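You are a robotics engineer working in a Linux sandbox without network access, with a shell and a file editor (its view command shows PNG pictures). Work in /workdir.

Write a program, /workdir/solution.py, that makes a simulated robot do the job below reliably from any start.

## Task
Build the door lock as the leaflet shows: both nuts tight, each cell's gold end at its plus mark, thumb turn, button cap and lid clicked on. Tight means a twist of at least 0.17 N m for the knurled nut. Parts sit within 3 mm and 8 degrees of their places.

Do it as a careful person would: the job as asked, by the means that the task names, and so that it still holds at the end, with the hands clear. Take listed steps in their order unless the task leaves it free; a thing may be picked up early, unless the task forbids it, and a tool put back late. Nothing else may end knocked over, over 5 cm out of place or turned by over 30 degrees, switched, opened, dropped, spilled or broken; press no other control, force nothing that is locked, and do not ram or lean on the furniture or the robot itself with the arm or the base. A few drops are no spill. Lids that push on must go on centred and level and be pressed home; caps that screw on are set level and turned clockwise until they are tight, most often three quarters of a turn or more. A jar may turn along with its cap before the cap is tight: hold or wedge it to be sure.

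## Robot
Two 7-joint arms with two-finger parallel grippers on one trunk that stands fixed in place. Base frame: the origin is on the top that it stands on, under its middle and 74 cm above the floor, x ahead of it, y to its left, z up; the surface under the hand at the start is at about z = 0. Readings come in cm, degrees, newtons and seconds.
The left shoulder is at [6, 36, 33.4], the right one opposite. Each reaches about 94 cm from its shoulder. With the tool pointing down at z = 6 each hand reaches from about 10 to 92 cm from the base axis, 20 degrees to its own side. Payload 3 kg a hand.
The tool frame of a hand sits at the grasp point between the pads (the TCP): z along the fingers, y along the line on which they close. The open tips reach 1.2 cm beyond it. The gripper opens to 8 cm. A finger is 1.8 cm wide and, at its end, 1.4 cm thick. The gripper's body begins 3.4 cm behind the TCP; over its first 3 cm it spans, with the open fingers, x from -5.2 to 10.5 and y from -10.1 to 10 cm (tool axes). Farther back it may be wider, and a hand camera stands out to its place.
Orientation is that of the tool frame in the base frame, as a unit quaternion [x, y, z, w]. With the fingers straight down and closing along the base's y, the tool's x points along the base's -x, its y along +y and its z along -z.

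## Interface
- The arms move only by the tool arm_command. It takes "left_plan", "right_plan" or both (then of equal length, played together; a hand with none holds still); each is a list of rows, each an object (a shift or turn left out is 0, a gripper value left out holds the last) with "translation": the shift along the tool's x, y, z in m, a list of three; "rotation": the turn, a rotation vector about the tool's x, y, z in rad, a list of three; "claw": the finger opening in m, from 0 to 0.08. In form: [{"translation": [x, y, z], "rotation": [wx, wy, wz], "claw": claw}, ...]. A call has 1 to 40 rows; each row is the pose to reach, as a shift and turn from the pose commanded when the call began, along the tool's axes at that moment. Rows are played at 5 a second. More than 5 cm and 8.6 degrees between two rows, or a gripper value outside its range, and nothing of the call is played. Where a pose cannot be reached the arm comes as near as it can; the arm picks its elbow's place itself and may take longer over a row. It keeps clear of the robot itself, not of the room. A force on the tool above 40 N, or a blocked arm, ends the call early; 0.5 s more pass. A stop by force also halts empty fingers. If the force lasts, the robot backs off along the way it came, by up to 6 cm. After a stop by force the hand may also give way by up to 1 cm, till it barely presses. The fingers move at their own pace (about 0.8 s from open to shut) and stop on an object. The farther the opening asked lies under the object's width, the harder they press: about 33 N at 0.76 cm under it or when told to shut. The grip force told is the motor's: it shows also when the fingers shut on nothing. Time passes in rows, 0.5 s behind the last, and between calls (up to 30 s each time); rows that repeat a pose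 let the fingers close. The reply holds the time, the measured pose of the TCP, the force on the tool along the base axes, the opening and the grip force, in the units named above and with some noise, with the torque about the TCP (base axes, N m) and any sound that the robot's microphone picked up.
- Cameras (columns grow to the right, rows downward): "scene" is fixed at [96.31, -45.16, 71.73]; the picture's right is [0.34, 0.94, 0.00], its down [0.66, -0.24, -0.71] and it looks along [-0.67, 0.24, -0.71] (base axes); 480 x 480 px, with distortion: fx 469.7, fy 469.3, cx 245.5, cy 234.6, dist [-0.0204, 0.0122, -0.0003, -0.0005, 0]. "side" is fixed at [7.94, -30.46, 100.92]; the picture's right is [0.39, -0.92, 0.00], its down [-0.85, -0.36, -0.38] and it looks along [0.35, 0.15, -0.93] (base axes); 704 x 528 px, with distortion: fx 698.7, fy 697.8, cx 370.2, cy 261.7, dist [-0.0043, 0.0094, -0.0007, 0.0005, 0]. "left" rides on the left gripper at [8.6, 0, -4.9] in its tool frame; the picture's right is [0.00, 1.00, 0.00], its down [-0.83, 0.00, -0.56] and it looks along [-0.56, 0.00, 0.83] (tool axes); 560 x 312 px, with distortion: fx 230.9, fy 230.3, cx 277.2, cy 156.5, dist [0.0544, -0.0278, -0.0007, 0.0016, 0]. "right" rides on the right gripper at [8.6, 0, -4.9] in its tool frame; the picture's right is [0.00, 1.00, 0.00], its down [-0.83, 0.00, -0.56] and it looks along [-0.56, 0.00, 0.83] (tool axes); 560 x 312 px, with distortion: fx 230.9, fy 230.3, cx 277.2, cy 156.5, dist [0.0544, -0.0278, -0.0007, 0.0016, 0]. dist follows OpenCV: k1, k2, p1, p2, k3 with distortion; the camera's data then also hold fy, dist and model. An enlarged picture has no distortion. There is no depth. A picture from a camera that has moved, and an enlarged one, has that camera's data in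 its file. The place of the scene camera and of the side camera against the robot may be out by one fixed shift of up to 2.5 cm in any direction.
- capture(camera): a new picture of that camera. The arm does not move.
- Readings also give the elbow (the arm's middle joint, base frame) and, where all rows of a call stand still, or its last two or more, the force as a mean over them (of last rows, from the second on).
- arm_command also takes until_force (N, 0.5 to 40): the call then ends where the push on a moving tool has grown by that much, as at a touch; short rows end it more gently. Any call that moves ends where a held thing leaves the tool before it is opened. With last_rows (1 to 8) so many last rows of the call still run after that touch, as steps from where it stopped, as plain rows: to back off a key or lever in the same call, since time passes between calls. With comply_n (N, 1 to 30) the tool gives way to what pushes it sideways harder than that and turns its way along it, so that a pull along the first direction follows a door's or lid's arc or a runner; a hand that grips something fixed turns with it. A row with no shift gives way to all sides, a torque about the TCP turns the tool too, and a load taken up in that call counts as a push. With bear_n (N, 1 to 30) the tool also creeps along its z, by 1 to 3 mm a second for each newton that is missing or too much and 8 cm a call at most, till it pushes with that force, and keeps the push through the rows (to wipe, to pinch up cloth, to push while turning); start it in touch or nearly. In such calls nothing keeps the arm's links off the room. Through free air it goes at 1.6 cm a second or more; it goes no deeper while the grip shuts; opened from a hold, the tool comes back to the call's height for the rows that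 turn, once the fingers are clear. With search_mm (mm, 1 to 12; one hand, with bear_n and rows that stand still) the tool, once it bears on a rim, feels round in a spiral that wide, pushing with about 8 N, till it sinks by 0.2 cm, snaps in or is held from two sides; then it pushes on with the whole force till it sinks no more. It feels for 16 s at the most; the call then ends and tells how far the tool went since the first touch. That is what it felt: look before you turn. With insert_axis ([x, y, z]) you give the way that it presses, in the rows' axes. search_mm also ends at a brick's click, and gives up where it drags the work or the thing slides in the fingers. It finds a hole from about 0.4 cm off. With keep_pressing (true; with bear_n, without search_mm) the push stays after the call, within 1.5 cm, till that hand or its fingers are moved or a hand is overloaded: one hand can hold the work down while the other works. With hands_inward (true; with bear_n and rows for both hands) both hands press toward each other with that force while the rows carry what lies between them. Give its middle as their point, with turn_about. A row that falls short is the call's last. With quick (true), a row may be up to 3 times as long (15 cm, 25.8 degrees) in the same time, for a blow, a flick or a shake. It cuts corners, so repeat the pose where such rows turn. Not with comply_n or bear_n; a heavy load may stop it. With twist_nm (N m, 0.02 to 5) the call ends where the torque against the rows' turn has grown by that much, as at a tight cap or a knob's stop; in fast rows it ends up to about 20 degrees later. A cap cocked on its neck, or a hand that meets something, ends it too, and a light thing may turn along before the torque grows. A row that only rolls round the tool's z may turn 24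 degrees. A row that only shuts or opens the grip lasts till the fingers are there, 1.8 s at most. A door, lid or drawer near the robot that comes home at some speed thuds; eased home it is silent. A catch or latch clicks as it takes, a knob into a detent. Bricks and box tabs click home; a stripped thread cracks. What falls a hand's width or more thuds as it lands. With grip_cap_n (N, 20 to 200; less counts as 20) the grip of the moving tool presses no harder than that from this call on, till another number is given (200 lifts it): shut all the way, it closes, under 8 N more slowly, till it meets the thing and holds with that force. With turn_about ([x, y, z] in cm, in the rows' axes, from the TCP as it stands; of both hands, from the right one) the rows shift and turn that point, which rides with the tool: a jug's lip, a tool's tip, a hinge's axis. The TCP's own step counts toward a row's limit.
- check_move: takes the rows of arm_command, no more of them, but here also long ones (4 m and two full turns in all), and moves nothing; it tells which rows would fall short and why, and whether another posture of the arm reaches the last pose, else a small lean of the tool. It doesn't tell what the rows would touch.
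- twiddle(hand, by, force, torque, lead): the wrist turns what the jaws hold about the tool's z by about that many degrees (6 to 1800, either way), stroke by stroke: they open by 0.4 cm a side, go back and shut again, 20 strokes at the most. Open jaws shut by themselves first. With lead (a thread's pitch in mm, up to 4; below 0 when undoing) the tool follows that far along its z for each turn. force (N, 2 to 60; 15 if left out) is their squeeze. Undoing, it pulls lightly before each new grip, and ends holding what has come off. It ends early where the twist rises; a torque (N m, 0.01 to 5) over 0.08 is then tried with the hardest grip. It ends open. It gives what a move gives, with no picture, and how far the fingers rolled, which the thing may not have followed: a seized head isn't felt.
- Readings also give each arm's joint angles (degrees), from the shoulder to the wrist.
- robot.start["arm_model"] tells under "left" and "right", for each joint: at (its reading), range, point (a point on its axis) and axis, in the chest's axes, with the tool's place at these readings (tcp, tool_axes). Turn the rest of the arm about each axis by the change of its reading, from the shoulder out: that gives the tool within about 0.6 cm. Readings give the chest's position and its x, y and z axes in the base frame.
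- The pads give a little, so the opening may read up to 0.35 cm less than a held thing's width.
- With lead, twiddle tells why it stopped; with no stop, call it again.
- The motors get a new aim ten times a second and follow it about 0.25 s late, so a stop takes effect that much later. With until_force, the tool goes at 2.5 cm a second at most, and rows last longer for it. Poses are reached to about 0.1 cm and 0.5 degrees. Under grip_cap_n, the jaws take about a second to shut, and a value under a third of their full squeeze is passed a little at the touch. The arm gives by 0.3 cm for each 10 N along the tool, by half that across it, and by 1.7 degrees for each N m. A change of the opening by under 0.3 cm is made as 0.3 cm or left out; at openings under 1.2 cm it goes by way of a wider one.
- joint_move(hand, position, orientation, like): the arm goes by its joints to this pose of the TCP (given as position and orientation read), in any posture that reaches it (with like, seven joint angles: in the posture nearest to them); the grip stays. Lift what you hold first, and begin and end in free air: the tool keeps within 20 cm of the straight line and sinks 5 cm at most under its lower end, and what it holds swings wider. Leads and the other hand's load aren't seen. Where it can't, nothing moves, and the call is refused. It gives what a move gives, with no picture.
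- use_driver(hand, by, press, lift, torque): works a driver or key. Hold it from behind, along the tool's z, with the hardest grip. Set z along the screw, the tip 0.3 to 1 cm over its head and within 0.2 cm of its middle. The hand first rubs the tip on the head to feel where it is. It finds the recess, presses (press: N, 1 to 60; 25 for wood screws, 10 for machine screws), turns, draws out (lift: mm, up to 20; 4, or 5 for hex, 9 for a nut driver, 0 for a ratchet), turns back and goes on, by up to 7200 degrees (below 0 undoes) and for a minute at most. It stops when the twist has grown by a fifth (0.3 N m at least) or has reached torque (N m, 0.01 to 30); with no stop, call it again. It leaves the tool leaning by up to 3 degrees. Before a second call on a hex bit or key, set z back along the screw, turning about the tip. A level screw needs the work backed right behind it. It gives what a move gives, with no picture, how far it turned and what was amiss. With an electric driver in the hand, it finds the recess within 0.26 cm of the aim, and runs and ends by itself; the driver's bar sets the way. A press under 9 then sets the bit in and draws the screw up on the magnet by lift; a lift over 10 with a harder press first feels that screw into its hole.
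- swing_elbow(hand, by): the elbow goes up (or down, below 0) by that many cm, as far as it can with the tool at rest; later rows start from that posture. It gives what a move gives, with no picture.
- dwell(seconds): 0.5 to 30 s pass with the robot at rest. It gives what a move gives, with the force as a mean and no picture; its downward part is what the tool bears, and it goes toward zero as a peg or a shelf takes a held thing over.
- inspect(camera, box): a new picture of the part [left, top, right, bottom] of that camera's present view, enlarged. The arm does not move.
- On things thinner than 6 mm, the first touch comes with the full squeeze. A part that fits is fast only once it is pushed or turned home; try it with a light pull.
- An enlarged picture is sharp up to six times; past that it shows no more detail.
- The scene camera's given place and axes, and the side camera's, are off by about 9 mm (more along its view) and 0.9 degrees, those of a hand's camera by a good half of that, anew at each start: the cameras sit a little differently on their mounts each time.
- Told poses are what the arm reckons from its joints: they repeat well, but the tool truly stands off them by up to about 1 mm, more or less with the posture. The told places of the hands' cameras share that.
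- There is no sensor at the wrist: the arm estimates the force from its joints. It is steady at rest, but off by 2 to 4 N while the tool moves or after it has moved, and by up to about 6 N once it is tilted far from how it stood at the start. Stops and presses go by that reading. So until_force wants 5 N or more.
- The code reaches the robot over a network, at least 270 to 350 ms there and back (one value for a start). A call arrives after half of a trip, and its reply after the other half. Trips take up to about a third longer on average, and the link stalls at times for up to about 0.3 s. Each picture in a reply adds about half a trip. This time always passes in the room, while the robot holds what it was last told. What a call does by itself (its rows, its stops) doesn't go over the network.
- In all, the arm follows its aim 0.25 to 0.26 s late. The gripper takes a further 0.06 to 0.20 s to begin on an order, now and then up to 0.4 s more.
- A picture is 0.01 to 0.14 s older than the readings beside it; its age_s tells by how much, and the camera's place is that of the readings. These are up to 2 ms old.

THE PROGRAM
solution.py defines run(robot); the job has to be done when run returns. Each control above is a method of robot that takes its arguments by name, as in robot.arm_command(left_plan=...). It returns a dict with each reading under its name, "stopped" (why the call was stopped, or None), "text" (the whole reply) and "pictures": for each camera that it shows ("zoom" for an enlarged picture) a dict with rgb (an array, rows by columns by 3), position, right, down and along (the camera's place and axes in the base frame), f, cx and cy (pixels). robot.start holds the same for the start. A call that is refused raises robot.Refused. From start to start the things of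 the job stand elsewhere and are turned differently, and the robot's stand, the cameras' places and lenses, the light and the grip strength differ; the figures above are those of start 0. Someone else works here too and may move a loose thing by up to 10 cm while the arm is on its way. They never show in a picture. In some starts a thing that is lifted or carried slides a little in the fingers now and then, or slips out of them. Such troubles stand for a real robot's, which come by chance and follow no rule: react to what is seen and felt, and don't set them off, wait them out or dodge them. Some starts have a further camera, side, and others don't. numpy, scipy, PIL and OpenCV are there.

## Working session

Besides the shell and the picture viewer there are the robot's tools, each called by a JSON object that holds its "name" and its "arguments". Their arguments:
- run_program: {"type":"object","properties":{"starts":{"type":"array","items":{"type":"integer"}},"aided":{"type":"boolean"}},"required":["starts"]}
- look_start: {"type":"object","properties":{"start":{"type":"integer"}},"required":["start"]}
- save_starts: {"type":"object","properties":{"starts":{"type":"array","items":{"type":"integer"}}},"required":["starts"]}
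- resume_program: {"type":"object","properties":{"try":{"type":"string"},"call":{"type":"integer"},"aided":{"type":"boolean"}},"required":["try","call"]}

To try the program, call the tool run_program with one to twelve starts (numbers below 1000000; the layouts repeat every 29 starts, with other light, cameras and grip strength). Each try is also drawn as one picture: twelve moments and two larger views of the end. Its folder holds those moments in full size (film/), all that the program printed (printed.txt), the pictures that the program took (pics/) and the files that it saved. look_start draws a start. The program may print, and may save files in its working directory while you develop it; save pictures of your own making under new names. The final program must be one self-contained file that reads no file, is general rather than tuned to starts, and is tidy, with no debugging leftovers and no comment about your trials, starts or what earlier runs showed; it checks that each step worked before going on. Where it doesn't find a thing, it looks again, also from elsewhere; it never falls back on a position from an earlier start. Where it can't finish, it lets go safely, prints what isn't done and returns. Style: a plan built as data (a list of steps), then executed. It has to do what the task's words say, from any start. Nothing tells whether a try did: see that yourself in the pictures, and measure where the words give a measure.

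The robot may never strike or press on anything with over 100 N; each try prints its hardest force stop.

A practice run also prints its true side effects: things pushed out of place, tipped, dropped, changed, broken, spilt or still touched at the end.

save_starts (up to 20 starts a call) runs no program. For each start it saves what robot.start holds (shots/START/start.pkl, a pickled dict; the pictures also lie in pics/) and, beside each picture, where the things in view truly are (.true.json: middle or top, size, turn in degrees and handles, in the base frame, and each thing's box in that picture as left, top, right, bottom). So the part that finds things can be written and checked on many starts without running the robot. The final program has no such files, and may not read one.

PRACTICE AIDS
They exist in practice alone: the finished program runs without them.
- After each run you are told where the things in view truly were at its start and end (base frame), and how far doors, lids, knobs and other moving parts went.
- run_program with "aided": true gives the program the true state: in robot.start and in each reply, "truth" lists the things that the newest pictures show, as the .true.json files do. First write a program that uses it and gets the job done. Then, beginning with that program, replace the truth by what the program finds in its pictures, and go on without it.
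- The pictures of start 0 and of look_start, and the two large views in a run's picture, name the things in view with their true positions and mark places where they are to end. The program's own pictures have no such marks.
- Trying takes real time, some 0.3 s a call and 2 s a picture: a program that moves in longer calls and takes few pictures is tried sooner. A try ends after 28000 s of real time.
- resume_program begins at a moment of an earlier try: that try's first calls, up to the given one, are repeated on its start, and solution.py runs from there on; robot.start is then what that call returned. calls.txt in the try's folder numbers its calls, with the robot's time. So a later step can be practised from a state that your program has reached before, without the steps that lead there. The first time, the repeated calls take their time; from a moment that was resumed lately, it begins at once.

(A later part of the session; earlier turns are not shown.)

```bash
cd /workdir; cat src/g_carry.py
```

```text
# ---------------------------------------------------------------- choosing hand, grip and posture

@dataclass
class Reach:
    """How a hand comes down to a part that stands, or is to stand, at `part`, and how far it can roll there."""
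    cost: float
    part: np.ndarray
    above: np.ndarray = None
    opening: float = 0.0
    roll: float = 0.0


@dataclass(eq=False)
class Carry:
    """One way to take a thing up and set it down. `hold` is the tool's pose in the thing's frame.

    A hand that cannot come right over the thing comes down `side` off it, and a closing finger sweeps the thing in.
    With a `push`, the shut fingertips only shove the thing by that much.
    """
    cost: float
    hand: str
    thing: Thing
    hold: np.ndarray
    width: float
    take: Reach
    side: float = 0.0
    put: Reach = None
    push: np.ndarray = None
    direct: bool = False
    fast: bool = False
    clicks: int = 0
    turned: float = 0.0


def raised(T, height):
    """The tool drawn back to this height, along its own axis unless that is too flat."""
    back = -T[:3, 2]
    way = np.r_[back[:2] / max(back[2], norm(back[:2])), 1]
    return shift(*way * (height - T[2, 3])) @ T


def lowest(tool, boxes):
    return tool[2, 3] + np.minimum(boxes[:, 0] * tool[2, :3], boxes[:, 1] * tool[2, :3]).sum(1).min()


def hand_gap(tool, boxes, points):
    """The least gap between the hand's boxes and the points or the table."""
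    local = apply(inv(tool), points)
    local = local[(np.abs(local) < 13).all(1)]
    out = np.maximum(boxes[:, None, 0] - local, local - boxes[:, None, 1])
    return min((norm(out.clip(0)) + out.max(-1).clip(None, 0)).min(initial=9), 3 * lowest(tool, boxes))


def holding(grip, yaw, lean=0.0, back=0.0):
    """The tool's pose in the frame of a thing on the table: leant, set back, and raised till the tips clear the table."""
    tool = pose(grip.centre, yaw) @ shift(back) @ POINTING_DOWN @ turn(y=lean) @ shift(z=grip.depth - TIP)
    return shift(z=max(0, 0.22 - lowest(tool, hand_boxes(grip.width + 1.8)[3:]))) @ tool


@cache
def holds(kind, grip, lean, back):
    """The tool's poses for a grip and slant in which the pads still meet the full width, and the hand meets nothing else."""
    def span(tool):
        x, y, z = apply(inv(tool), kind.skin).T
        between_pads = y[(np.abs(x) < 0.8) & (z < TIP - 0.2)]
        return np.ptp(between_pads) if len(between_pads) else 0

    found = []
    for yaw in (yaw for yaw in grip.yaws if yaw < kind.period):
        tools = (shift(z=up) @ holding(grip, yaw, lean, back) for up in np.arange(0, 0.8, 0.1))
        tool = next((tool for tool in tools if hand_gap(tool, hand_boxes(grip.width + 0.7), kind.skin) > 0.1), None)
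        if tool is not None and span(tool) > max(span(holding(grip, yaw)) - 0.05, grip.width - 0.4):
            found.append(tool)
    return found


# Ways to come at a thing, the plainest first: lean, set back, and the share of the spare opening that is swept.
SLANTS = ((0, 0, 0), (15, 0, 0), (0, 0.45, 0), (15, 0.45, 0), (25, 0, 0), (25, 0.6, 0), (35, 0, 0), (35, 0.5, 0), (25, 1.2, 0),
          (45, 0, 0), (45, 0.5, 0), (0, 0, 1), (15, 0, 1), (25, 0, 1), (53, 0, 0), (53, 0.5, 0), (35, 0, 1), (45, 0, 1))
TIPPING_SLANTS = ((0, 0, 0), *((lean, back * np.sign(lean), 0) for lean in (-32, -24, -15, 15, 30, 40) for back in (0, -0.4)))


def either_way(lean, back, sweep):
    return sorted({(way * lean, way * back, side) for way in (1, -1) for side in (sweep, -sweep)})


def best_by_hand(carries, count):
    """So many of the best Carries of each hand, the best first."""
    ranked = sorted(carries, key=lambda carry: carry.cost)
    return [carry for k, carry in enumerate(ranked) if sum(other.hand == carry.hand for other in ranked[:k]) < count]


def tipped(kind, hold, width):
    """The cost of the best pose over the origin in which to let a fallen thing go so that it comes upright, and that pose."""
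    options = []
    for lean in range(-32, 65, 4):
        tool = tool_at((0, 0, 0), 0, lean)
        at = tool @ inv(hold)
        bottom = apply(at, kind.points)[:, 2].min()
        height = max(-bottom, 0.3 - lowest(tool, hand_boxes(width + 1)))
        fall = 4 * (bottom + height) + 2 * (apply(at, kind.middle)[2] + height)
        options.append((tilt_of(at @ kind.rest) / 3 + fall + abs(lean) / 20, shift(*-at[:2, 3], height) @ at))
    return min(options, key=lambda option: option[0])


@cache
def tipping_ways(kind):
    """The grips and slants that let a fallen kind be tipped about as well as can be, and the cost that they keep under."""
    costs = [(tipped(kind, hold, grip.width)[0], grip, slant)
             for grip, slant in itertools.product(kind.grips, TIPPING_SLANTS) for hold in holds(kind, grip, *slant[:2])]
    limit = max(14, 2 + min((cost for cost, *_ in costs), default=0))
    return list(dict.fromkeys((grip, slant) for cost, grip, slant in costs if cost < limit)), limit


class Planner:
    """Finds Carries. `failed` holds the hands and tool poses that have not worked, each with a cost for trying it again."""

    def __init__(self, room, bench):
        self.room, self.bench = room, bench
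        self.failed = []

    def shun(self, carry, cost):
        """Makes later plans differ from one that did not work."""
        self.failed.append((carry.hand, carry.take.part @ carry.hold @ shift(y=carry.side), cost))
        if carry.put:
            self.failed.append((carry.hand, carry.put.part @ carry.hold, 4))

    def reluctance(self, hand, tool):
        return sum(cost for other, T, cost in self.failed
                   if other == hand and norm(untwist(inv(T) @ tool) * [8, 8, 8, 1, 1, 1]) < 25)

    def descent(self, hand, tool, height):
        """The cost of the best way straight down to a tool pose, and the postures at its start and end."""
        best = np.inf, None, None
        if len(self.room.choices(hand, tool)[0]):
            choices, costs = self.room.choices(hand, raised(tool, height))
            for q, cost in zip(choices[:18:3], costs[:18:3]):
                if cost < best[0] - 1:
                    way = follow(hand, q, tool, 3)
                    best = min(best, (self.room.strain(hand, way).max(), q, way[-1]), key=lambda option: option[0])
        return best

    def free_roll(self, hand, q, tool, boxes, points):
        """How far the hand can roll on from a posture, in steps of ROUND."""
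        angles = np.arange(0, 151, ROUND)
        strains = self.room.strain(hand, q + np.outer(angles, np.eye(7)[6]))
        free = [strain < np.inf and hand_gap(tool @ turn(z=a), boxes, points) > 0.1 for a, strain in zip(angles, strains)]
        return ROUND * ((free + [False]).index(False) - 1)

    def reach(self, hand, thing, at, hold, width, spares, sink=0.0, side=0.0):
        """The best Reach to a thing at a pose, among the turns in which the thing looks the same.

        A thing that is to `sink` on a thread needs room for the hand to roll, down to that depth.
        """
        points = self.bench.skin(at[:3, 3], 12 + abs(side), [thing])
        swept, hold = apply(hold @ shift(y=side) @ inv(hold), thing.kind.skin), hold @ shift(y=side)
        best = Reach(np.inf, at)
        for yaw in np.arange(0, 360, thing.kind.period if tilt_of(at) < 3 else 360):
            part = at @ pose(yaw=yaw)
            if side and cdist(apply(part, swept[::3]), points).min(initial=1) < 0.3:
                continue
            gaps = [hand_gap(part @ hold, hand_boxes(width + spare, width), points) for spare in spares]
            spare, gap = next(((s, g) for s, g in zip(spares, gaps) if g > 0.4), (spares[-1], gaps[-1]))
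            crowding = 0.6 / gap + (spare < spares[0]) if gap > 0.03 else np.inf
            crowding += self.reluctance(hand, part @ hold)
            if crowding + 2 < best.cost:
                (cost, above, down), roll = self.descent(hand, part @ hold, thing.kind.lift + 2 * abs((part @ hold)[2, 0])), 0
                if sink and cost + crowding < best.cost:
                    roll = self.free_roll(hand, down, shift(z=-sink) @ part @ hold, hand_boxes(width + spare), points)
                    cost += 500 / roll - 3 if roll > 40 else np.inf
                if cost + crowding < best.cost:
                    best = Reach(cost + crowding, part, above, width + spare, roll)
        return best

    def takes(self, thing, at, grips, slants, hands=HANDS):
        """Every way to take a thing up from a pose, as Carry with no place to go."""
        found = []
        for grip, (lean, back, sweep), hand in itertools.product(grips, slants, hands):
            side = sweep * (3.5 - grip.width / 2)
            for hold in holds(thing.kind, grip, lean, back):
                take = self.reach(hand, thing, at, hold, grip.width, (8 - grip.width,) if side else (1.8, 1.2, 0.7), side=side)
                if take.cost < np.inf:
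                    extra = abs(lean) / 8 + 2 * abs(back) + abs(side) + 2 * (grip is not thing.kind.grips[0])
                    found.append(Carry(take.cost + extra, hand, thing, hold, grip.width, take, side))
        return sorted(found, key=lambda carry: carry.cost)

    def deliver(self, takes, goal, sink=0.0):
        """The best of these ways to take a thing that also sets it down at the goal."""
        best = None
        for take in takes:
            if best is None or take.cost + 2 < best.cost:
                put = self.reach(take.hand, take.thing, goal, take.hold, take.width, (0.9, 0.5), sink)
                if take.cost + put.cost < (np.inf if best is None else best.cost):
                    best = replace(take, cost=take.cost + put.cost, put=put)
        return best

    def fitting(self, step, seat):
        """The hands, grips and slants with which a part can be brought to its seat; the hand leans only where it must."""
        thing = Thing(step.kind, seat)
        for leans in [(0,)] if step.finish else [(0,), (15, -15)]:
            ways = [(hand, grip, (lean, 0, 0)) for hand in HANDS for grip in thing.kind.grips for lean in leans if grip.fits
                    and any(self.reach(hand, thing, seat, hold, grip.width, (0.5,), step.sink).cost < np.inf
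                            for hold in holds(thing.kind, grip, lean, 0))]
            if ways:
                return ways
        return []

    def direct(self, step, thing, at, seat, ways):
        """A Carry from a pose straight to the seat."""
        takes = [take for hand, grip, slant in ways for take in self.takes(thing, at, [grip], [slant], [hand])]
        carry = self.deliver(sorted(takes, key=lambda carry: carry.cost), seat, step.sink)
        return carry and replace(carry, direct=True)

    def shut_in(self, step, earlier):
        """The loose parts for a step that no hand could take with ease once the earlier steps are done."""
        base = self.bench.first(BASE)
        grown = Planner(self.room, Bench([base, *(Thing(done.kind, base.at @ done.seat) for done in earlier)]))
        return [thing for thing in self.bench.loose(step.kind) if not thing.fallen
                and not any(grown.takes(thing, thing.at, thing.kind.grips, either_way(*slant)) for slant in SLANTS[:4])]

    def free_spots(self, thing, margin=2):
        """Clear places on the table near the base, the best for both hands first."""
        base = self.bench.first(BASE).at
        spots = apply(base, list(itertools.product(range(-42, 43, 3), range(-15, 19, 3), [0])))
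        others = self.bench.skin(base[:3, 3], 70, [thing])
        clear = np.minimum(cdist(spots[:, :2], others[::3, :2]).min(1), spots[:, 0] - 18) - thing.kind.radius
        awkward = sum(np.abs(norm((spots - s)[:, :2]) - 50) for s in SHOULDER.values()) / 6 - np.minimum(clear, 6)
        chosen = []
        for k in np.argsort(awkward):
            if clear[k] > margin and all(norm(spots[k] - spot) > 7 for spot in chosen):
                chosen.append(spots[k])
        return chosen

    def relay(self, thing, onward):
        """A Carry to a free place from which the thing can be taken further; `onward` gives a Carry from a pose, if any."""
        found, turned = [], yaw_of(self.bench.first(BASE).at)
        for slant in SLANTS:
            found += self.takes(thing, thing.at, thing.kind.grips, either_way(*slant))
            takes, best = best_by_hand(found, 4), None
            if takes and takes[0].cost > 11 + slant[0] / 5 and slant != SLANTS[-1]:
                continue
            for count, spot in enumerate(self.free_spots(thing)[:12] if takes else []):
                for there in (pose(spot, turned + yaw) for yaw in np.arange(0, thing.kind.period, 45)):
                    first = self.deliver(takes, there)
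                    if first and (best is None or first.cost + 6 < best.cost):
                        second = onward(there)
                        if second and (best is None or first.cost + second.take.cost < best.cost):
                            best = replace(first, cost=first.cost + second.take.cost)
                if best and best.cost < 16 + 3 * count:
                    break
            if best:
                return best
            found = [take for take in found if take not in takes]
        return None

    def tipping(self, thing, at):
        """The ways to take a fallen thing from a pose so that it can be tipped well, each with its pose for letting go."""
        ways, limit = tipping_ways(thing.kind)
        options = [(take, *tipped(thing.kind, take.hold, take.width))
                   for grip, slant in ways for take in self.takes(thing, at, [grip], [slant])]
        return [(take, over) for take, cost, over in sorted(options, key=lambda option: option[0].cost / 3 + option[1])
                if cost < limit]

    def righting(self, thing):
        """A Carry to a free place that turns a fallen thing as far toward upright as the table lets the hand lean."""
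        spots = self.free_spots(thing, 5)[:8] or self.free_spots(thing)[:8]
        for take, over in self.tipping(thing, thing.at)[:12]:
            carries = list(filter(None, (self.deliver([take], pose(spot, yaw) @ over)
                                         for spot in spots for yaw in range(0, 360, 45))))
            if carries:
                return min(carries, key=lambda carry: carry.cost)
        return None

    def clearing(self, thing):
        """A Carry that takes a thing from an awkward place to a free one, by any grip that holds it."""
        takes = []
        for slant in SLANTS:
            takes += self.takes(thing, thing.at, thing.kind.grips, either_way(*slant))
            if any(take.cost < 13 + slant[0] / 5 for take in takes) or slant == SLANTS[-1]:
                carry = next(filter(None, map(self.aside, best_by_hand(takes, 2))), None)
                if carry:
                    return carry
        return None

    def aside(self, carry):
        """The same Carry, to a free place on the table."""
        thing = carry.thing
        places = (pose(spot, yaw) for margin in (2, 0.5) for spot in self.free_spots(thing, margin)
                  for yaw in np.arange(0, thing.kind.period, 90))
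        return next(filter(None, (self.deliver([carry], place) for place in places)), None)

    def nudging(self, thing):
        """A push with the shut fingertips that moves a thing which is hard to take toward free room."""
        skin, boxes = apply(thing.at, thing.kind.skin), hand_boxes(0)
        solids = [*self.bench.solids(thing.xy, thing.kind.radius + 3, [thing]), *self.room.tall]
        points, top, options = self.bench.skin(thing.xy, thing.kind.radius + 14, [thing]), skin[:, 2].max(), []
        for way in range(0, 360, 30):
            ahead = pose((*thing.middle[:2], 0), way)
            moved = (skin + distance * ahead[:3, 0] + [0, 0, 0.1] for distance in (0.5, 1, 2))
            jam = sum(np.mean(depth_in(there, solids) > 0.1) for there in moved)
            for across, side, depth in itertools.product((0, 90, 180, 270), (0, -0.7, 0.7), (0.9, 0.45)):
                x, y, z = apply(inv(ahead), skin).T
                behind = x[(z > top - depth) & (np.abs(y - side) < 1.2)].min(initial=9) - (1.6 if across % 180 else 1.1)
                tool = ahead @ tool_at((behind, side, max(top - depth, 0.25) + TIP), across)
                free = [hand_gap(shift(*k * ahead[:3, 0]) @ tool, boxes, points) > 0.05 for k in np.arange(0, 3.1, 0.5)]
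                length = 0.5 * ([*free, False].index(False) - 1)
                if behind < 0 and length > 0.8:
                    options.append((60 * jam + 3 * (3 - length) + 3 * abs(side) - 3 * depth, tool, length * ahead[:3, 0]))
        carries = []
        for (cost, tool, push), hand in itertools.product(sorted(options, key=lambda option: option[0])[:30], HANDS):
            strain, above, _ = self.descent(hand, tool, thing.kind.lift)
            take = Reach(strain + self.reluctance(hand, tool), thing.at, above)
            carries.append(Carry(cost + take.cost, hand, thing, inv(thing.at) @ tool, 0.0, take, push=push))
        return min((carry for carry in carries if carry.cost < np.inf), key=lambda carry: carry.cost, default=None)

    def carries(self, step, things, early):
        """The Carries, or None, that bring one of these things nearer to being fitted, the most direct first.

        A thing is not brought to its seat if it is too `early`.
        """
        seat = self.bench.first(BASE).at @ step.seat @ shift(z=step.stop)
        ways = self.fitting(step, seat)
        direct = (self.direct(step, thing, thing.at, seat, ways) for thing in things if not (early or thing.fallen))
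        yield min(filter(None, direct), key=lambda carry: carry.cost, default=None)
        for thing in sorted(things, key=lambda thing: thing.fallen):
            if not thing.fallen:
                yield self.relay(thing, lambda there: self.direct(step, thing, there, seat, ways))
            elif not thing.perched:
                yield self.righting(thing)
                yield self.relay(thing, lambda there: next((take for take, _ in self.tipping(thing, there)), None))
            if thing.fallen:
                yield self.clearing(thing)

    def best(self, step, things, early=False):
        """The most direct Carry that has a fair chance, daring more where there is none; else a nudge or the least bad."""
        found = []
        for self.room.daring in (0.0, 0.8, 1.6) if things else ():
            for carry in filter(None, self.carries(step, things, early)):
                if carry.take.cost < 25:
                    return carry
                found.append(carry)
        found += filter(None, (self.nudging(thing) for thing in things if not early))
        return min(found, key=lambda carry: carry.take.cost + 20 * (carry.push is not None), default=None)
```

```bash
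cd /workdir; cat src/j_work.py
```

```text
# ---------------------------------------------------------------- handling the parts
# How far a pose may be off its guess, along and about the axes.

LYING = (0.4, 0.4, 0.04, 0.05, 0.05, 5)
STANDING = (0.2, 0.2, 0.15, 0.05, 0.05, 0.3)
HELD_LEVEL = (0.5, 0.1, 0.5, 0.1, 0.1, 2)
HELD_TILTED = (0.5, 0.1, 0.5, 2, 12, 3)
SEATED = (0.3, 0.3, 0.3, 3, 3, 4)
SPIRAL = np.array([(r * np.cos(84 * r), r * np.sin(84 * r), -0.18) for r in 0.34 * np.sqrt(np.linspace(0, 1, 75))])
NUT_TORQUE_NM = (0.21, 0.3)
NUT_LEAD = 0.1 / 360


class Builder(Station):
    """Carries out the steps.

    `carry` is what a hand holds now, with the hold as last seen, and `tried` the newest plan. `seated` holds for each
    step the Carry that has brought its part into the seat. `upset` tells that fitted parts may have been disturbed.
    """

    def __init__(self, robot):
        super().__init__(robot)
        self.planner = Planner(self.room, self.bench)
        self.carry = self.tried = None
        self.seated, self.upset = {}, False

    def in_seat(self, step):
        return step in self.seated and self.seated[step].thing in self.bench.things

    def undone(self, steps):
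        return [step for step in steps if not (self.in_seat(step) and self.seated[step].fast)]

    def attempt(self, step, work):
        """Clears the hands and looks for what has gone, then tries some work on a step and tells what that tells."""
        self.tried, self.room.daring = None, 0.0
        try:
            self.clear_hands()
            while self.bench.gaps:
                self.seek(self.bench.gaps.pop())
            return work()
        except Trouble as trouble:
            print(f'Trouble with the {step.kind.name}: {trouble}.')
            self.upset = True
            if self.tried:
                self.planner.shun(self.tried, 15 if isinstance(trouble, Snag) and not self.carry else 4)
        return False

    def make_way(self, steps):
        """Moves the parts that the growing lock would shut in to a better place, while it is still low."""
        def fetch(step, earlier):
            carry = self.plan(step, self.planner.shut_in(step, earlier), early=True)
            if carry:
                self.take(carry)
                self.set_down(sure=True)
            return not carry

        for k, step in enumerate(steps):
            any(self.attempt(step, partial(fetch, step, steps[:k])) for _ in range(5))

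    def build(self, steps):
        """Works on the first step that is not done, till there is none."""
        tries = Counter()
        while left := self.undone(steps):
            tries[left[0]] += 1
            if tries[left[0]] > 40:
                raise Impasse(f'the {left[0].kind.name} could not be fitted')
            if self.attempt(left[0], partial(self.advance, left[0])):
                self.planner.failed.clear()

    def advance(self, step):
        """Brings a step's part, or one that has fallen on the work, a move further; tells whether the step is done."""
        perched = [thing for thing in self.bench.things if thing.perched]
        if self.upset and not perched:
            return self.audit()
        if self.in_seat(step):
            self.go(self.arms[self.seated[step].hand], self.seated[step].put.above)
            return self.finish(step)
        for _ in range(2):
            if not (perched or self.bench.loose(step.kind)):
                self.seek(self.base.xy)
            things = [thing for thing in self.bench.things if thing.perched] or self.bench.loose(step.kind)
            carry = self.plan(step, things)
            if carry:
                break
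            for thing in things:
                self.bench.forget(thing)
                self.seek(self.bench.gaps.pop())
        else:
            raise Impasse(f'no hand can take the {step.kind.name}' if things else f'the {step.kind.name} is not to be found')
        self.upset |= carry.thing.perched
        if carry.push is not None:
            return self.nudge(carry)
        self.take(carry)
        if carry.direct:
            self.seated[step] = self.fit_in(step)
            return self.finish(step)
        if carry.thing.fallen:
            self.planner.shun(carry, 2)
        return self.set_down(sure=not carry.thing.fallen)

    def plan(self, step, things, early=False):
        self.tried = self.planner.best(step, things, early)
        carry = self.tried; carry and trace('==', carry.thing.kind.name, 'direct' if carry.direct else 'nudging' if carry.push is not None else 'clearing' if carry.thing.perched else 'righting' if tilt_of(carry.put.part) > 3 else 'relay', carry.hand, carry.cost, carry.width, np.degrees(np.arccos(-carry.hold[2, 2])), self.link.readings['t'], 'daring', self.room.daring, 'early' * early)
        return self.tried

    def audit(self):
        """Looks whether the parts that only rest in their seats are still there; one that is not is to be fitted anew."""
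        def lies_open(thing):
            return not blocked(thing.middle + [0, 0, 999], thing.middle[None], self.bench.solids(thing.xy, 0, [thing, self.base]))[0]

        things = [self.seated[step].thing for step in self.seated if self.in_seat(step) and step.finish in ('', 'press')]
        misses, pictures = {thing: 0 for thing in things if lies_open(thing)}, []
        while misses and len(pictures) < 3:
            arm = self.go_look(np.mean([thing.middle for thing in misses], axis=0), (25, 30), earlier=pictures)
            arm.grip(8)
            pictures.append(arm.picture())
            for thing in [thing for thing in misses if self.shows(arm, pictures[-1], thing) > 0.6]:
                misses[thing] += 1
                if self.is_seated(arm, thing, self.base, inv(self.base.at) @ thing.at):
                    del misses[thing]
        trace('audit', len(things), len(pictures), [(t.kind.name, n) for t, n in misses.items()])
        self.upset = False
        for thing in filter(misses.get, misses):
            self.bench.things.remove(thing)
            known = list(self.bench.things)
            self.seek(thing.xy)
            if all(norm(found.middle - thing.middle) < 0.35 for found in self.bench.things if found not in known):
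                self.bench.things = [*known, thing]

    # -- taking and putting

    def come_over(self, carry):
        """Brings the hand close over a thing and makes sure how it lies; gives the tool's pose for taking it."""
        arm, thing, kind = self.arms[carry.hand], carry.thing, carry.thing.kind

        def confirm():
            if thing in self.bench.things and not thing.perched and not self.examine(arm, thing):
                self.bench.forget(thing)
            if thing not in self.bench.things or thing.kind is not kind or norm(apply(thing.at - carry.take.part, kind.points)).max() > 2:
                raise Trouble('it does not lie as it did')

        self.go(arm, carry.take.above)
        arm.grip(carry.take.opening)
        thing.at = carry.take.part
        self.notice(arm)
        confirm()
        hold = carry.hold @ shift(y=carry.side)
        tool = thing.at @ hold
        self.approach(arm, raised(tool, max(thing.points[:, 2].max() + TIP + 1, tool[2, 3] + 2.5)))
        if thing.strayed:
            confirm()
        view = self.view(arm, arm.close_up(thing.surround(0.3)), thing)
        at, edges = fit([view], thing.kind.solids, thing.at, LYING)
        trace('near', untwist(inv(thing.at) @ at), edges, truly(self.link, kind.part, at @ kind.rest))
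        if edges < 0.35:
            self.phantoms.append(thing.middle)
            self.bench.forget(thing)
            raise Trouble('it is not under the hand')
        thing.at = at
        if hand_gap(at @ hold, hand_boxes(carry.take.opening), self.bench.skin(thing.xy, 12 + kind.radius, [thing])) < -0.1:
            raise Snag('there is no room for the fingers')
        return at @ hold

    def take(self, carry):
        arm, thing = self.arms[carry.hand], carry.thing
        self.approach(arm, self.come_over(carry))
        width = arm.grip(0)
        self.carry = replace(carry, width=width)
        arm.load = max(EMPTY_HAND, norm(apply(inv(carry.hold), thing.kind.points)).max() + 1)
        trace('grip', untwist(inv(thing.at @ carry.hold) @ arm.at), width, carry.width, arm.reading('grip_force'))
        if not -0.2 - (0.4 if thing.perched else 0.14) * carry.width < width - carry.width < 0.3 + thing.perched:
            self.let_go(arm, carry.take.opening, thing.at)
            if thing.perched:
                self.bench.forget(thing)
            raise Trouble('the fingers did not get it right')
        self.rise(arm, thing.kind.lift)

    def nudge(self, carry):
        """Shoves a thing gently with the shut fingertips; it then has to be found again."""
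        arm, thing = self.arms[carry.hand], carry.thing
        self.planner.shun(carry, 10)
        arm.grip(0)
        self.go(arm, carry.take.above)
        tool = thing.at @ carry.hold
        self.approach(arm, shift(z=2) @ tool)
        arm.line(tool, 0.25, until_force=8)
        stopped = arm.line(shift(*carry.push) @ arm.aim, 0.25, until_force=10)
        trace('nudged', carry.push, (arm.at - tool)[:3, 3], stopped)
        self.bench.forget(thing)
        arm.line(shift(*-0.3 * carry.push / norm(carry.push)) @ arm.aim)

    def approach(self, arm, goal):
        if arm.line(goal, 0.5, until_force=12):
            raise Snag('the hand met something')

    def look_in_hand(self, arm):
        """Sets the hold right by a picture, since a part may lie off the middle or slide in the fingers."""
        carry, thing = self.carry, self.carry.thing
        if abs(arm.width - carry.width) > 0.2 + 0.1 * carry.width:
            raise Trouble('it has slipped')
        thing.at = arm.at @ inv(carry.hold)
        view = self.view(arm, arm.close_up(thing.surround(0.5)), thing)
        tool, solids = view[0].tool, placed(thing.kind.solids, inv(carry.hold))
        level, tilted = (max((fit([view], solids, tool, spread, 0.5, tool @ shift(z=slid)) for slid in (0, 0.45)),
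                             key=lambda found: found[1]) for spread in (HELD_LEVEL, HELD_TILTED))
        seen, edges = tilted if tilted[1] > level[1] + 0.08 else level
        trace('in hand', untwist(inv(tool) @ level[0]), level[1], untwist(inv(tool) @ tilted[0]), tilted[1], arm.width)
        if edges < 0.4:
            raise Trouble('it lies askew in the fingers')
        carry.hold = carry.hold @ inv(seen) @ tool

    def let_go(self, arm, opening, at):
        self.carry.thing.at, self.carry, arm.load = at, None, 0.0
        arm.release(opening)

    def set_down(self, sure):
        """Puts the held thing on the table. Unless it is sure to stay as it is put, it has to be found again."""
        arm, thing, put = self.arms[self.carry.hand], self.carry.thing, self.carry.put
        self.go(arm, put.above)
        with suppress(Trouble):
            self.look_in_hand(arm)
        goal = put.part @ self.carry.hold
        if not arm.line(shift(z=1.5) @ goal, 0.5, until_force=10):
            arm.line(shift(z=-0.1) @ goal, 0.2, until_force=8)
        trace('set down', (arm.at - goal)[:3, 3], arm.reading('force'))
        self.let_go(arm, put.opening, put.part)
        if not sure or (arm.at - goal)[2, 3] > 0.6:
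            self.bench.forget(thing)
        self.rise(arm)

    def clear_hands(self):
        """Puts aside what a hand still holds, or notes that it has gone."""
        if self.carry:
            arm, thing = self.arms[self.carry.hand], self.carry.thing
            if arm.grip(0) < 0.3:
                trace('DROPPED', thing.kind.name, arm.at[:3, 3], [(T[:3, 3].round(1).tolist(), t) for T, t in true_now(self.link, thing.kind.part)])
                self.let_go(arm, 3, pose((*arm.at[:2, 3], 0)))
                self.bench.forget(thing)
            else:
                self.rise(arm, thing.kind.lift)
                self.carry = self.planner.aside(self.carry) or replace(self.carry, put=self.carry.take)
                self.set_down(sure=False)

    def withdraw(self):
        """Sets down what a hand still holds and takes both hands away from the work."""
        for move in 2 * [self.clear_hands, *(partial(self.park, arm) for arm in self.arms.values())]:
            with suppress(Trouble):
                move()

    # -- fitting

    def host(self, step):
        """What the step's part is set on, and that thing's pose in the base's frame."""
        return (self.bench.first(COVER), COVER_SEAT) if step.kind is CAP else (self.base, np.eye(4))

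    def fit_in(self, step):
        """Brings the held part into its seat, lets it go and gives the Carry that did so."""
        carry, arm = self.carry, self.arms[self.carry.hand]
        host, home = self.host(step)
        self.go(arm, carry.put.above)
        carry.clicks = self.link.clicks
        for _ in range(2):
            place = self.line_up(arm, step, host, inv(self.base.at @ home) @ carry.put.part)
            if self.lower(arm, step, place):
                break
            arm.line(shift(z=step.entry + 0.5) @ arm.aim)
        else:
            raise Trouble('it does not go into its seat')
        if step.sink:
            place[:2, 3] = (arm.at @ inv(carry.hold))[:2, 3]
            self.stroke(arm, place, carry)
        self.let_go(arm, carry.put.opening, shift(z=-step.stop) @ place)
        carry.thing.fitted = True
        return carry

    def line_up(self, arm, step, host, seat):
        """Holds the part near its seat, sees both in one view and brings it over the seat; tells where to let it go."""
        over = shift(z=step.entry - step.stop)
        tool = shift(z=1.3) @ over @ host.at @ seat @ self.carry.hold
        aside = next((x for x in np.arange(2 * step.kind.radius - 7.6, 0, -1.5) if arm.can_reach(tool @ shift(-x))), 0)
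        arm.line(tool @ shift(-aside))
        self.look_in_hand(arm)
        seen, edges = fit([self.view(arm, arm.picture(), host)], host.kind.solids, host.at, STANDING)
        trace('host', untwist(inv(host.at) @ seen), edges)
        place = (seen if edges > 0.35 else host.at) @ seat
        place = pose(place[:3, 3], yaw_of(place))
        if aside:
            arm.line(shift(z=1.3) @ over @ place @ self.carry.hold)
        self.approach(arm, shift(z=0.4) @ over @ place @ self.carry.hold)
        trace('over seat', untwist(inv(arm.aim) @ arm.at), arm.reading('force'))
        return place

    def lower(self, arm, step, place):
        """Lowers the part by feel; where it catches, slides it round in a spiral. Tells whether it got down."""
        goal, level, pieces = place @ self.carry.hold, np.inf, []
        off = np.zeros(3)
        while True:
            stopped = arm.line(shift(*off[:2], -0.1) @ goal, 0.12, until_force=8)
            off = (arm.at - goal)[:3, 3]
            trace('down', stopped, off, arm.reading('force'), truly(self.link, step.kind, place))
            if arm.width < 0.3:
                raise Trouble('it has slipped')
            if off[2] < step.slack:
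                arm.line(shift(*off) @ goal)
                return True
            if off[2] < level - 0.1:
                level, pieces = off[2], np.array_split(off * [level < np.inf, level < np.inf, 1] + SPIRAL, 5)
            if not pieces:
                return False
            stopped = arm.path([shift(*point) @ goal for point in pieces.pop(0)], until_force=14)
            off = (arm.at - goal)[:3, 3]
            trace('slid', stopped, off, arm.reading('force'))

    def finish(self, step):
        """Makes a seated part fast, draws the hand back and looks at the result."""
        carry = self.seated[step]
        arm, fast = self.arms[carry.hand], True
        if step.finish == 'screw':
            fast = self.screw(arm, step, carry)
        elif step.finish:
            fast = all(self.press(arm, carry.thing, spot, carry.clicks + (step.finish == 'click')) for spot in step.spots)
        self.rise(arm)
        host, home = self.host(step)
        seat = inv(self.base.at @ home) @ shift(z=-step.stop) @ carry.put.part
        carry.thing.at = host.at @ seat
        arms = itertools.chain([arm], (self.go_look(carry.thing.at[:3, 3], (distance,)) for distance in (22, 30)))
        if not any(self.is_seated(looking, carry.thing, host, seat) for looking in arms):
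            self.bench.forget(carry.thing)
            raise Trouble('it is not in its seat')
        if not fast:
            raise Trouble('it is not fast')
        carry.fast = True
        return True

    def press(self, arm, thing, spot, clicks):
        """Presses a part with the shut fingertips; tells whether it went down and the clicks have been heard."""
        top = tool_at(apply(thing.at, [0, spot, thing.kind.height + TIP]), yaw_of(arm.aim @ POINTING_DOWN))
        over = shift(z=1.2) @ top
        if arm.width > 0.3:
            arm.line(raised(arm.aim, over[2, 3]))
            arm.grip(0)
        arm.line(over, 1)
        for across, force in ((0, 24), (0.4, 30), (-0.4, 30), (0, 35)):
            arm.line(top @ shift(across, 0, 1.5), 0.1, until_force=force)
            down = (arm.at - top)[2, 3] < 0.32 and self.link.clicks >= clicks
            trace('pressed', (arm.at - top)[:3, 3], arm.reading('force'), self.link.clicks - clicks, truly(self.link, thing.kind, thing.at))
            arm.line(over)
            if down:
                return True
        return False

    def stroke(self, arm, nut, carry):
        """Turns the gripped nut clockwise about its axis; tells by how much, and whether it stalled."""
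        start, roll = arm.aim, carry.put.roll
        stalled = arm.path([nut @ pose((0, 0, -angle * NUT_LEAD), -angle) @ inv(nut) @ start
                            for angle in np.linspace(0, roll, 2 + int(roll / 8))[1:]],
                           twist_nm=float(np.clip(0.009 * arm.reading('grip_force'), *NUT_TORQUE_NM)))
        turned = untwist(inv(start) @ arm.at)[5]
        carry.turned += turned
        trace('stroke', turned, stalled, (arm.at - nut)[:3, 3], arm.reading('force'), arm.reading('ft_torque'), arm.width, truly(self.link, NUT, nut))
        return turned, stalled

    def screw(self, arm, step, carry):
        """Turns the nut down stroke by stroke; tells whether it stands the twist, with fresh grips as well."""
        nut, stalls, limit = carry.thing.at, 0, carry.turned + 1.5 * step.sink / NUT_LEAD
        arm.grip(carry.put.opening)
        while carry.turned < limit:
            height = max(step.sink - carry.turned * NUT_LEAD, 0)
            start = shift(z=height) @ nut @ holding(NUT.grips[0], 0)
            arm.roll(untwist(inv(arm.aim) @ start)[5])
            arm.line(start)
            held = arm.grip(0) > NUT.grips[0].width - 0.7
            turned, stalled = self.stroke(arm, nut, carry) if held else (0, False)
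            stalls = stalled * (1 + stalls * (turned < 30))
            arm.grip(carry.put.opening)
            if not held or stalls >= (2 if height < 0.07 else 5):
                trace('screwed', carry.turned, stalls, self.link.readings['t'])
                return held
        return False

    def is_seated(self, arm, thing, host, seat):
        """Whether a close look shows a part in its seat on the host, and the right way round."""
        picture = arm.close_up(thing.surround(4))
        seen, _ = fit([self.view(arm, picture, host)], host.kind.solids, host.at, STANDING, 0.25)
        at, edges = fit([self.view(arm, picture, thing)], thing.kind.solids, seen @ seat, SEATED)
        off = untwist(inv(seen @ seat) @ at)
        colours, reversed_colours = (likeness(picture, thing.kind, at @ way) for way in EITHER_WAY)
        trace('seated', off, edges, colours, reversed_colours, truly(self.link, thing.kind, host.at @ seat))
        return edges > 0.45 and colours > max(0.35, reversed_colours - 0.15) and np.all(np.abs(off) < (0.5, 0.5, 0.6, 7, 7, 8))


def run(robot):
    builder = B[0] = Builder(robot)
    steps = leaflet_steps((1, 1, 1, 1))
    try:
        steps = leaflet_steps(builder.survey())
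        builder.make_way(steps)
        builder.build(steps)
    except (Trouble, Impasse) as trouble:
        print(f'Stopped: {trouble}.')
    finally:
        builder.withdraw()
    left = builder.undone(steps)
    print('Not done: ' + ', '.join(step.kind.name for step in left) if left else 'The lock is built.')
```

```bash
cd /workdir; cat src/h_look.py
```

```text
# ---------------------------------------------------------------- looking round

LOOSE = sorted((RACK, *PARTS), key=lambda kind: -kind.radius)
FACING_THE_ROBOT = range(-165, 0, 15)


class Station:
    """The robot at its table: moves the hands about and keeps track of what lies where.

    `suspects` are lacking parts as seen with little trust, and `phantoms` the places at which such a sight proved wrong.
    """

    def __init__(self, robot):
        self.room, self.bench = Room(), Bench()
        self.link = Link(robot, self.room)
        self.arms = {hand: Arm(hand, self.link, self.room) for hand in HANDS}
        self.surveyed, self.suspects, self.phantoms = False, [], []

    @property
    def base(self):
        return self.bench.first(BASE)

    # -- moving

    def rise(self, arm, height=CLEAR_HEIGHT):
        """Draws the hand back from the work, gently at first; by its joints if it cannot go straight."""
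        if arm.at[2, 3] < height - 0.5:
            start, end = arm.aim[2, 3], height + 2 * abs(arm.aim[2, 0])
            levels = start + np.cumsum([GENTLE] * 4 + [1.2] + [2.5] * 8)
            with suppress(Shortfall):
                arm.path([raised(arm.aim, level) for level in (*levels[levels < end], end)])
            if arm.at[2, 3] < height - 1.5:
                arm.swing(arm.overhead)

    def waits(self, hand):
        return np.abs(JOINT_WEIGHT * (self.room.posture[hand] - self.room.parked[hand])).max() < 15

    def park(self, arm):
        if not self.waits(arm.name):
            self.rise(arm)
            arm.travel(self.room.parked[arm.name])

    def go(self, arm, posture):
        if not arm.load:
            self.rise(arm)
        self.park(self.arms[OTHER[arm.name]])
        arm.travel(posture)

    def go_look(self, point, distances, hands=HANDS, yaws=range(0, 360, 45), leans=(30, 15, 0), earlier=()):
        """Brings a hand's camera over a point, from another side than in the earlier pictures, and gives that arm."""
        options = []
        for hand, distance, lean, yaw in itertools.product(hands, distances, leans, yaws):
            tool = tool_at((0, 0, 0), yaw + yaw_of(self.base.at), lean)
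            tool = shift(*(point - apply(tool @ MOUNT, [0, 0, distance]))) @ tool
            q, cost = self.room.choices(hand, tool)
            if len(q):
                alike = sum(20 * np.exp(-(tilt_of(inv(picture.at) @ tool @ MOUNT) / 25) ** 2) for picture in earlier)
                options.append((cost[0] + alike + (yaw % 180 > 0) + abs(leans[0] - lean) / 8 + 3 * self.waits(hand), hand, q[0]))
        if not options:
            raise Trouble('no hand can look there')
        _, hand, q = min(options, key=lambda option: option[0])
        self.go(self.arms[hand], q)
        return self.arms[hand]

    # -- seeing

    def view(self, arm, picture, thing):
        """A picture with the solids that may hide parts of a thing in it."""
        return picture, [*self.bench.solids(thing.xy, thing.kind.radius + 10, [thing]),
                         *placed(finger_solids(arm.width), picture.tool)]

    def in_sight(self, arm, picture, points, without=()):
        """Which points show well in a hand's picture."""
        eye = picture.at[:3, 3]
        local = apply(inv(picture.at), points)
        clear = picture.inside(picture.pixels(local), 3) & (norm(local[:, :2]) < 1.4 * local[:, 2])
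        clear &= norm((points - eye)[:, :2]) < 1.3 * (eye - points)[:, 2]
        solids = [*self.bench.solids(eye, 99, without), *self.room.tall, *placed(finger_solids(arm.width), picture.tool)]
        clear[clear] = ~blocked(eye, points[clear], solids) & ~self.room.hides(eye, points[clear], arm.name)
        return clear

    def shows(self, arm, picture, thing):
        """The share of a thing's top that would show in the picture; none if the picture's border cuts it."""
        if not picture.inside(picture.project(thing.surround(0))).all():
            return 0.0
        top = apply(thing.at, np.vstack(list(probes(thing.kind)[0].values())) + [0, 0, 0.05])
        return self.in_sight(arm, picture, top, [thing]).mean()

    def examine(self, arm, thing, margin=1.0):
        """Takes a close look at where a thing is thought to be and sets its pose right; tells whether it is there."""
        picture = arm.close_up(thing.surround(margin + thing.strayed / 2))
        kinds = sorted(thing.kind.part.lies if thing.strayed else [thing.kind], key=lambda kind: kind is not thing.kind)
        LAST[:] = []
        guess = pose((*thing.xy, self.bench.ground(thing)), yaw_of(thing.at))
        found = identify(self.view(arm, picture, thing), kinds, guess, thing in self.bench.things)
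        trace('examine', thing.kind.name, thing.at[:3, 3], yaw_of(thing.at), found and round(tilt_of(found[0].rest)), [f'{tilt_of(k.rest):.0f}:{e:.2f}/{s:.2f}' for k, e, s, *_ in LAST], truly(self.link, thing.kind.part, found[1] @ found[0].rest if found else thing.at))
        if found:
            thing.kind, thing.at = found
        return bool(found)

    def notice(self, arm):
        """Forgets the things that have left their places in the hand's view, and adds those that are lacking."""
        picture = arm.picture()
        for thing in [t for t in self.bench.things if t.kind.part in PARTS and not (t.fitted or t.perched)]:
            unlike = likeness(picture, thing.kind, thing.at) < 0.4 or abs(thing.at[2, 3] - self.bench.ground(thing)) > 0.3
            if unlike and self.shows(arm, picture, thing) > 0.9 and not self.examine(arm, thing):
                self.bench.forget(thing)
        eye = picture.at[:3, 3]
        picture.account_for([*self.bench.solids(eye, 99), *self.room.tall, *placed(finger_solids(arm.width), picture.tool)])
        for part in filter(self.bench.lacks, LOOSE):
            hits = [(score + 0.1 * (kind is part), Thing(kind, at)) for kind in (part.lies if self.surveyed else [part])
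                    for score, at in spot(picture, kind, eye, 1.3 * eye[2], self.bench.lacks(part) + 2,
                                          usable=lambda points: self.in_sight(arm, picture, points)) if score > 0.36]
            tried = []
            for score, thing in sorted(hits, key=lambda hit: -hit[0]):
                if (self.bench.lacks(part) and all(norm(thing.xy - xy) > 1.2 for xy in tried) and self.bench.has_room(thing)
                        and self.shows(arm, picture, thing) > 0.75):
                    tried.append(thing.xy)
                    trace('  hit', part.name, tilt_of(thing.kind.rest), score)
                    thing.strayed = self.surveyed
                    if self.examine(arm, thing) and self.bench.has_room(thing):
                        self.bench.things.append(thing)
                        picture.account_for(thing.solids)
        return picture

    def search(self, kinds, around):
        """Looks over the table, near a point first and then again from other heights, till none of these kinds is lacking."""
        grid = apply(self.base.at, list(itertools.product(range(-66, 67, 3), range(-33, 43, 3), [0.7])))
        grid = grid[~blocked(np.array([*self.base.xy, 999]), grid, self.base.solids + self.room.tall)]
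        grid = grid[cdist(grid, list(SHOULDER.values())).min(1) < 95]
        for distances in ((30, 35), (23, 40)):
            unseen = grid
            while len(unseen) > len(grid) / 60 and any(map(self.bench.lacks, kinds)):
                worth = (cdist(unseen, unseen) < 18) @ np.exp(-norm(unseen[:, :2] - around[:2]) / 20)
                target = unseen[worth.argmax()]
                unseen = unseen[norm(unseen - target) > 6]
                with suppress(Trouble):
                    arm = self.go_look(target, distances)
                    trace('station', arm.name, apply(inv(self.base.at), target), self.link.readings['t'])
                    unseen = unseen[~self.in_sight(arm, self.notice(arm), unseen)]

    def glance(self, xy):
        """Looks down on a place for lacking parts, and trusts only those that lie well clear of other things."""
        known = list(self.bench.things)
        with suppress(Trouble):
            self.notice(self.go_look(np.array([*xy, 0.7]), (30, 35)))
        self.bench.things = [thing for thing in self.bench.things if thing in known or self.bench.clearance(thing) > 1.5]

    def study(self, xy, reach=7.5, earlier=()):
        """Looks at a place from three sides for the parts that are lacking, however they lie; again if in doubt."""
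        middle, pictures, views = np.array([*xy, 2.5]), list(earlier), []
        span = reach + max(part.radius for part in PARTS if self.bench.lacks(part))
        solids = [*self.bench.solids(xy, span + 3), *self.room.tall]
        for leans in ((30, 15), (5, 15), (5, 15)):
            with suppress(Trouble):
                arm = self.go_look(middle, (span + 23, span + 19), leans=leans, earlier=pictures)
                arm.grip(8)
                pictures.append(arm.close_up(circle(*middle, span)))
                views.append((pictures[-1], solids + placed(finger_solids(arm.width), pictures[-1].tool)))
        for part in filter(self.bench.lacks, PARTS) if len(views) > 1 else ():
            LAST[:] = []
            trust, kind, at = discover(views, part, middle, reach, solids, self.phantoms)
            trace('study', part.name, middle, len(views), trust, reach, kind and (round(tilt_of(kind.rest)), apply(at, kind.middle).round(1).tolist(), round(tilt_of(at))), [f'{e:.2f}/{c:.2f}' for k, e, c, *_ in sorted(LAST, key=lambda x: -x[1] * x[2])[:3]], truth_of(self.link, part))
            if trust >= 1:
                self.bench.things.append(self.bench.stray(kind, at))
            elif trust:
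                self.suspects.append((trust, self.bench.stray(kind, at)))
                if not earlier:
                    self.study(apply(at, kind.middle)[:2], 2.5, pictures)

    def seek(self, around):
        """Looks for the parts that have gone from a place: there, on the things near it, on the table, and on the rest."""
        tops = [*apply(self.base.at, [(x, 0, 0) for x in (-8, 0, 8)])[:, :2],
                *(t.xy for t in self.bench.things if t.kind in (COVER, LID, RACK) and not t.fitted)]
        tops.sort(key=lambda xy: norm(xy - around))
        near, far = ([partial(self.study, xy) for xy in tops if low < norm(xy - around) <= high] for low, high in ((4, 18), (18, 999)))
        self.suspects = []
        for look in (partial(self.glance, around), partial(self.study, around), *near, partial(self.search, PARTS, around), *far):
            if any(map(self.bench.lacks, PARTS)):
                look()
        for _, thing in sorted(self.suspects, key=lambda suspect: -suspect[0]):
            if self.bench.lacks(thing.kind.part):
                self.bench.things.append(thing)

    # -- getting to know the place

    def survey(self):
        """Finds the base, the leaflet and the parts, and tells at which end of each slot the plus mark is."""
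        leaflet = self.find_base()
        for arm in sorted(self.arms.values(), key=lambda arm: self.waits(arm.name)):
            plus_ends = next(filter(None, (self.calibrate(arm, way) for way in (0, 15, 30, 8, 22))), None)
            if not plus_ends:
                raise Trouble(f'the {arm.name} camera does not show the base clearly')
            self.notice(arm)
        self.room.tall = [LEAFLET_STAND.moved(self.base.at @ leaflet)]
        self.bench.fixed = np.array([point for point in self.room.tall[0].skin(0.5) if point[2] < 7])
        self.search(LOOSE, self.base.xy)
        self.surveyed = True
        return plus_ends

    def find_base(self):
        """Finds the base in any picture and makes sure of it from above; tells the leaflet's pose in its frame."""
        pictures, guesses = [Picture(data) for data in self.link.robot.start['pictures'].values()], []
        for attempt in range(6):
            guesses += [hit for picture in pictures for hit in spot(picture, BASE, (35, 0), 55, yaws=FACING_THE_ROBOT)[:1]]
            guesses.sort(key=lambda hit: hit[0])
            trace('base', [round(g[0], 2) for g in guesses])
            pictures = []
            with suppress(Trouble):
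                if not guesses or guesses[-1][0] < 0.65 - 0.05 * attempt:
                    pictures = self.draw_back(15 * attempt)
                    continue
                guess = guesses.pop()[1]
                self.bench.things = [Thing(BASE, guess, True)]
                self.room.furnish(guess, BEHIND_BASE.moved(guess))
                pictures = [self.go_look(apply(guess, [0, 13, 0]), (38, 44), yaws=range(10 * attempt, 360, 45)).picture()]
                base = self.locate(pictures[0], guess)
                leaflet, shown = spot_leaflet(pictures[0], base, placed(finger_solids(8), pictures[0].tool))
                trace('leaflet', untwist(inv(base) @ leaflet), shown)
                if shown < 14 - 3 * attempt:
                    continue
                self.base.at = base
                self.room.furnish(base, LEAFLET_STAND.moved(leaflet))
                return inv(base) @ leaflet
        raise Trouble('the base and the leaflet are not to be found')

    def draw_back(self, swing):
        """Takes the hands up and outward, and gives new pictures from all cameras."""
        for arm in self.arms.values():
            arm.travel(folded(arm.q[0] + swing * np.sign(SHOULDER[arm.name][1]), *FOLDS[3]))
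        return [Picture(self.link.call('capture', camera=name)['pictures'][name]) for name in self.link.robot.start['pictures']]

    def locate(self, picture, guess):
        """The pose of the base, which stands near a guess and is turned about the same."""
        view = picture, placed(finger_solids(8), picture.tool)
        fits = [fit([view], BASE.solids, at, (3, 2, 0.3, 1, 1, 4), 1.3)
                for _, at in spot(picture, BASE, guess[:3, 3], 6, 2, yaw_of(guess) + np.arange(-10, 11, 5))]
        trace('locate base', [(untwist(inv(guess) @ f[0])[[0, 1, 5]].round(1).tolist(), round(f[1], 2)) for f in fits])
        at, edges = max(fits, key=lambda found: found[1], default=(None, 0))
        if edges < 0.56:
            raise Trouble('the base is not in view')
        return pose((*at[:2, 3], 0), yaw_of(at))

    def calibrate(self, arm, way):
        """Finds how the camera sits on the hand, from the fingers and the level base, and reads the plus marks."""
        with suppress(Trouble):
            self.go_look(self.base.at[:3, 3], (23, 27), [arm.name], range(way, 360, 45))
            arm.grip(7)
            whole = arm.picture()
            arm.mount, _ = mount_by_fingers(whole, arm.width)
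            whole.at = whole.tool @ MOUNT @ arm.mount
            base = self.locate(whole, self.base.at)
            holder, works = (arm.close_up(apply(base, [(x * side, y, 2) for x in (0, 11) for y in (-6, 6)])) for side in (-1, 1))
            marks = arm.close_up(apply(arm.at, np.vstack([m.points for m in finger_marks(arm.width)])))
            views = [(picture, placed(finger_solids(arm.width), picture.tool)) for picture in (whole, holder, works)]
            for _ in range(3):
                arm.mount, fingers = mount_by_fingers(marks, arm.width, arm.mount)
                for picture, _ in views:
                    picture.at = picture.tool @ MOUNT @ arm.mount
                seen, edges = fit(views, BASE.solids, base, (1, 1, 1, 2, 2, 3))
                arm.mount = mount_by_base(whole, seen)
                base = whole.tool @ MOUNT @ arm.mount @ inv(whole.at) @ seen
            gold = [[sample(shade(holder, 'gold'), holder.project(apply(seen, plus_mark(slot, end)))[None]).mean()
                     for end in (1, -1)] for slot in SLOTS]
            lead = np.array(gold) @ [1, -1]
            trace('calibrated', arm.name, untwist(arm.mount), base[:3, 3], yaw_of(base), seen[2, 3], fingers, edges, lead)
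            if fingers > 0.35 and edges > 0.6 and np.abs(lead).min() > 0.25:
                self.base.at = pose((*base[:2, 3], 0), yaw_of(base))
                return np.sign(lead).tolist()
        return None
```

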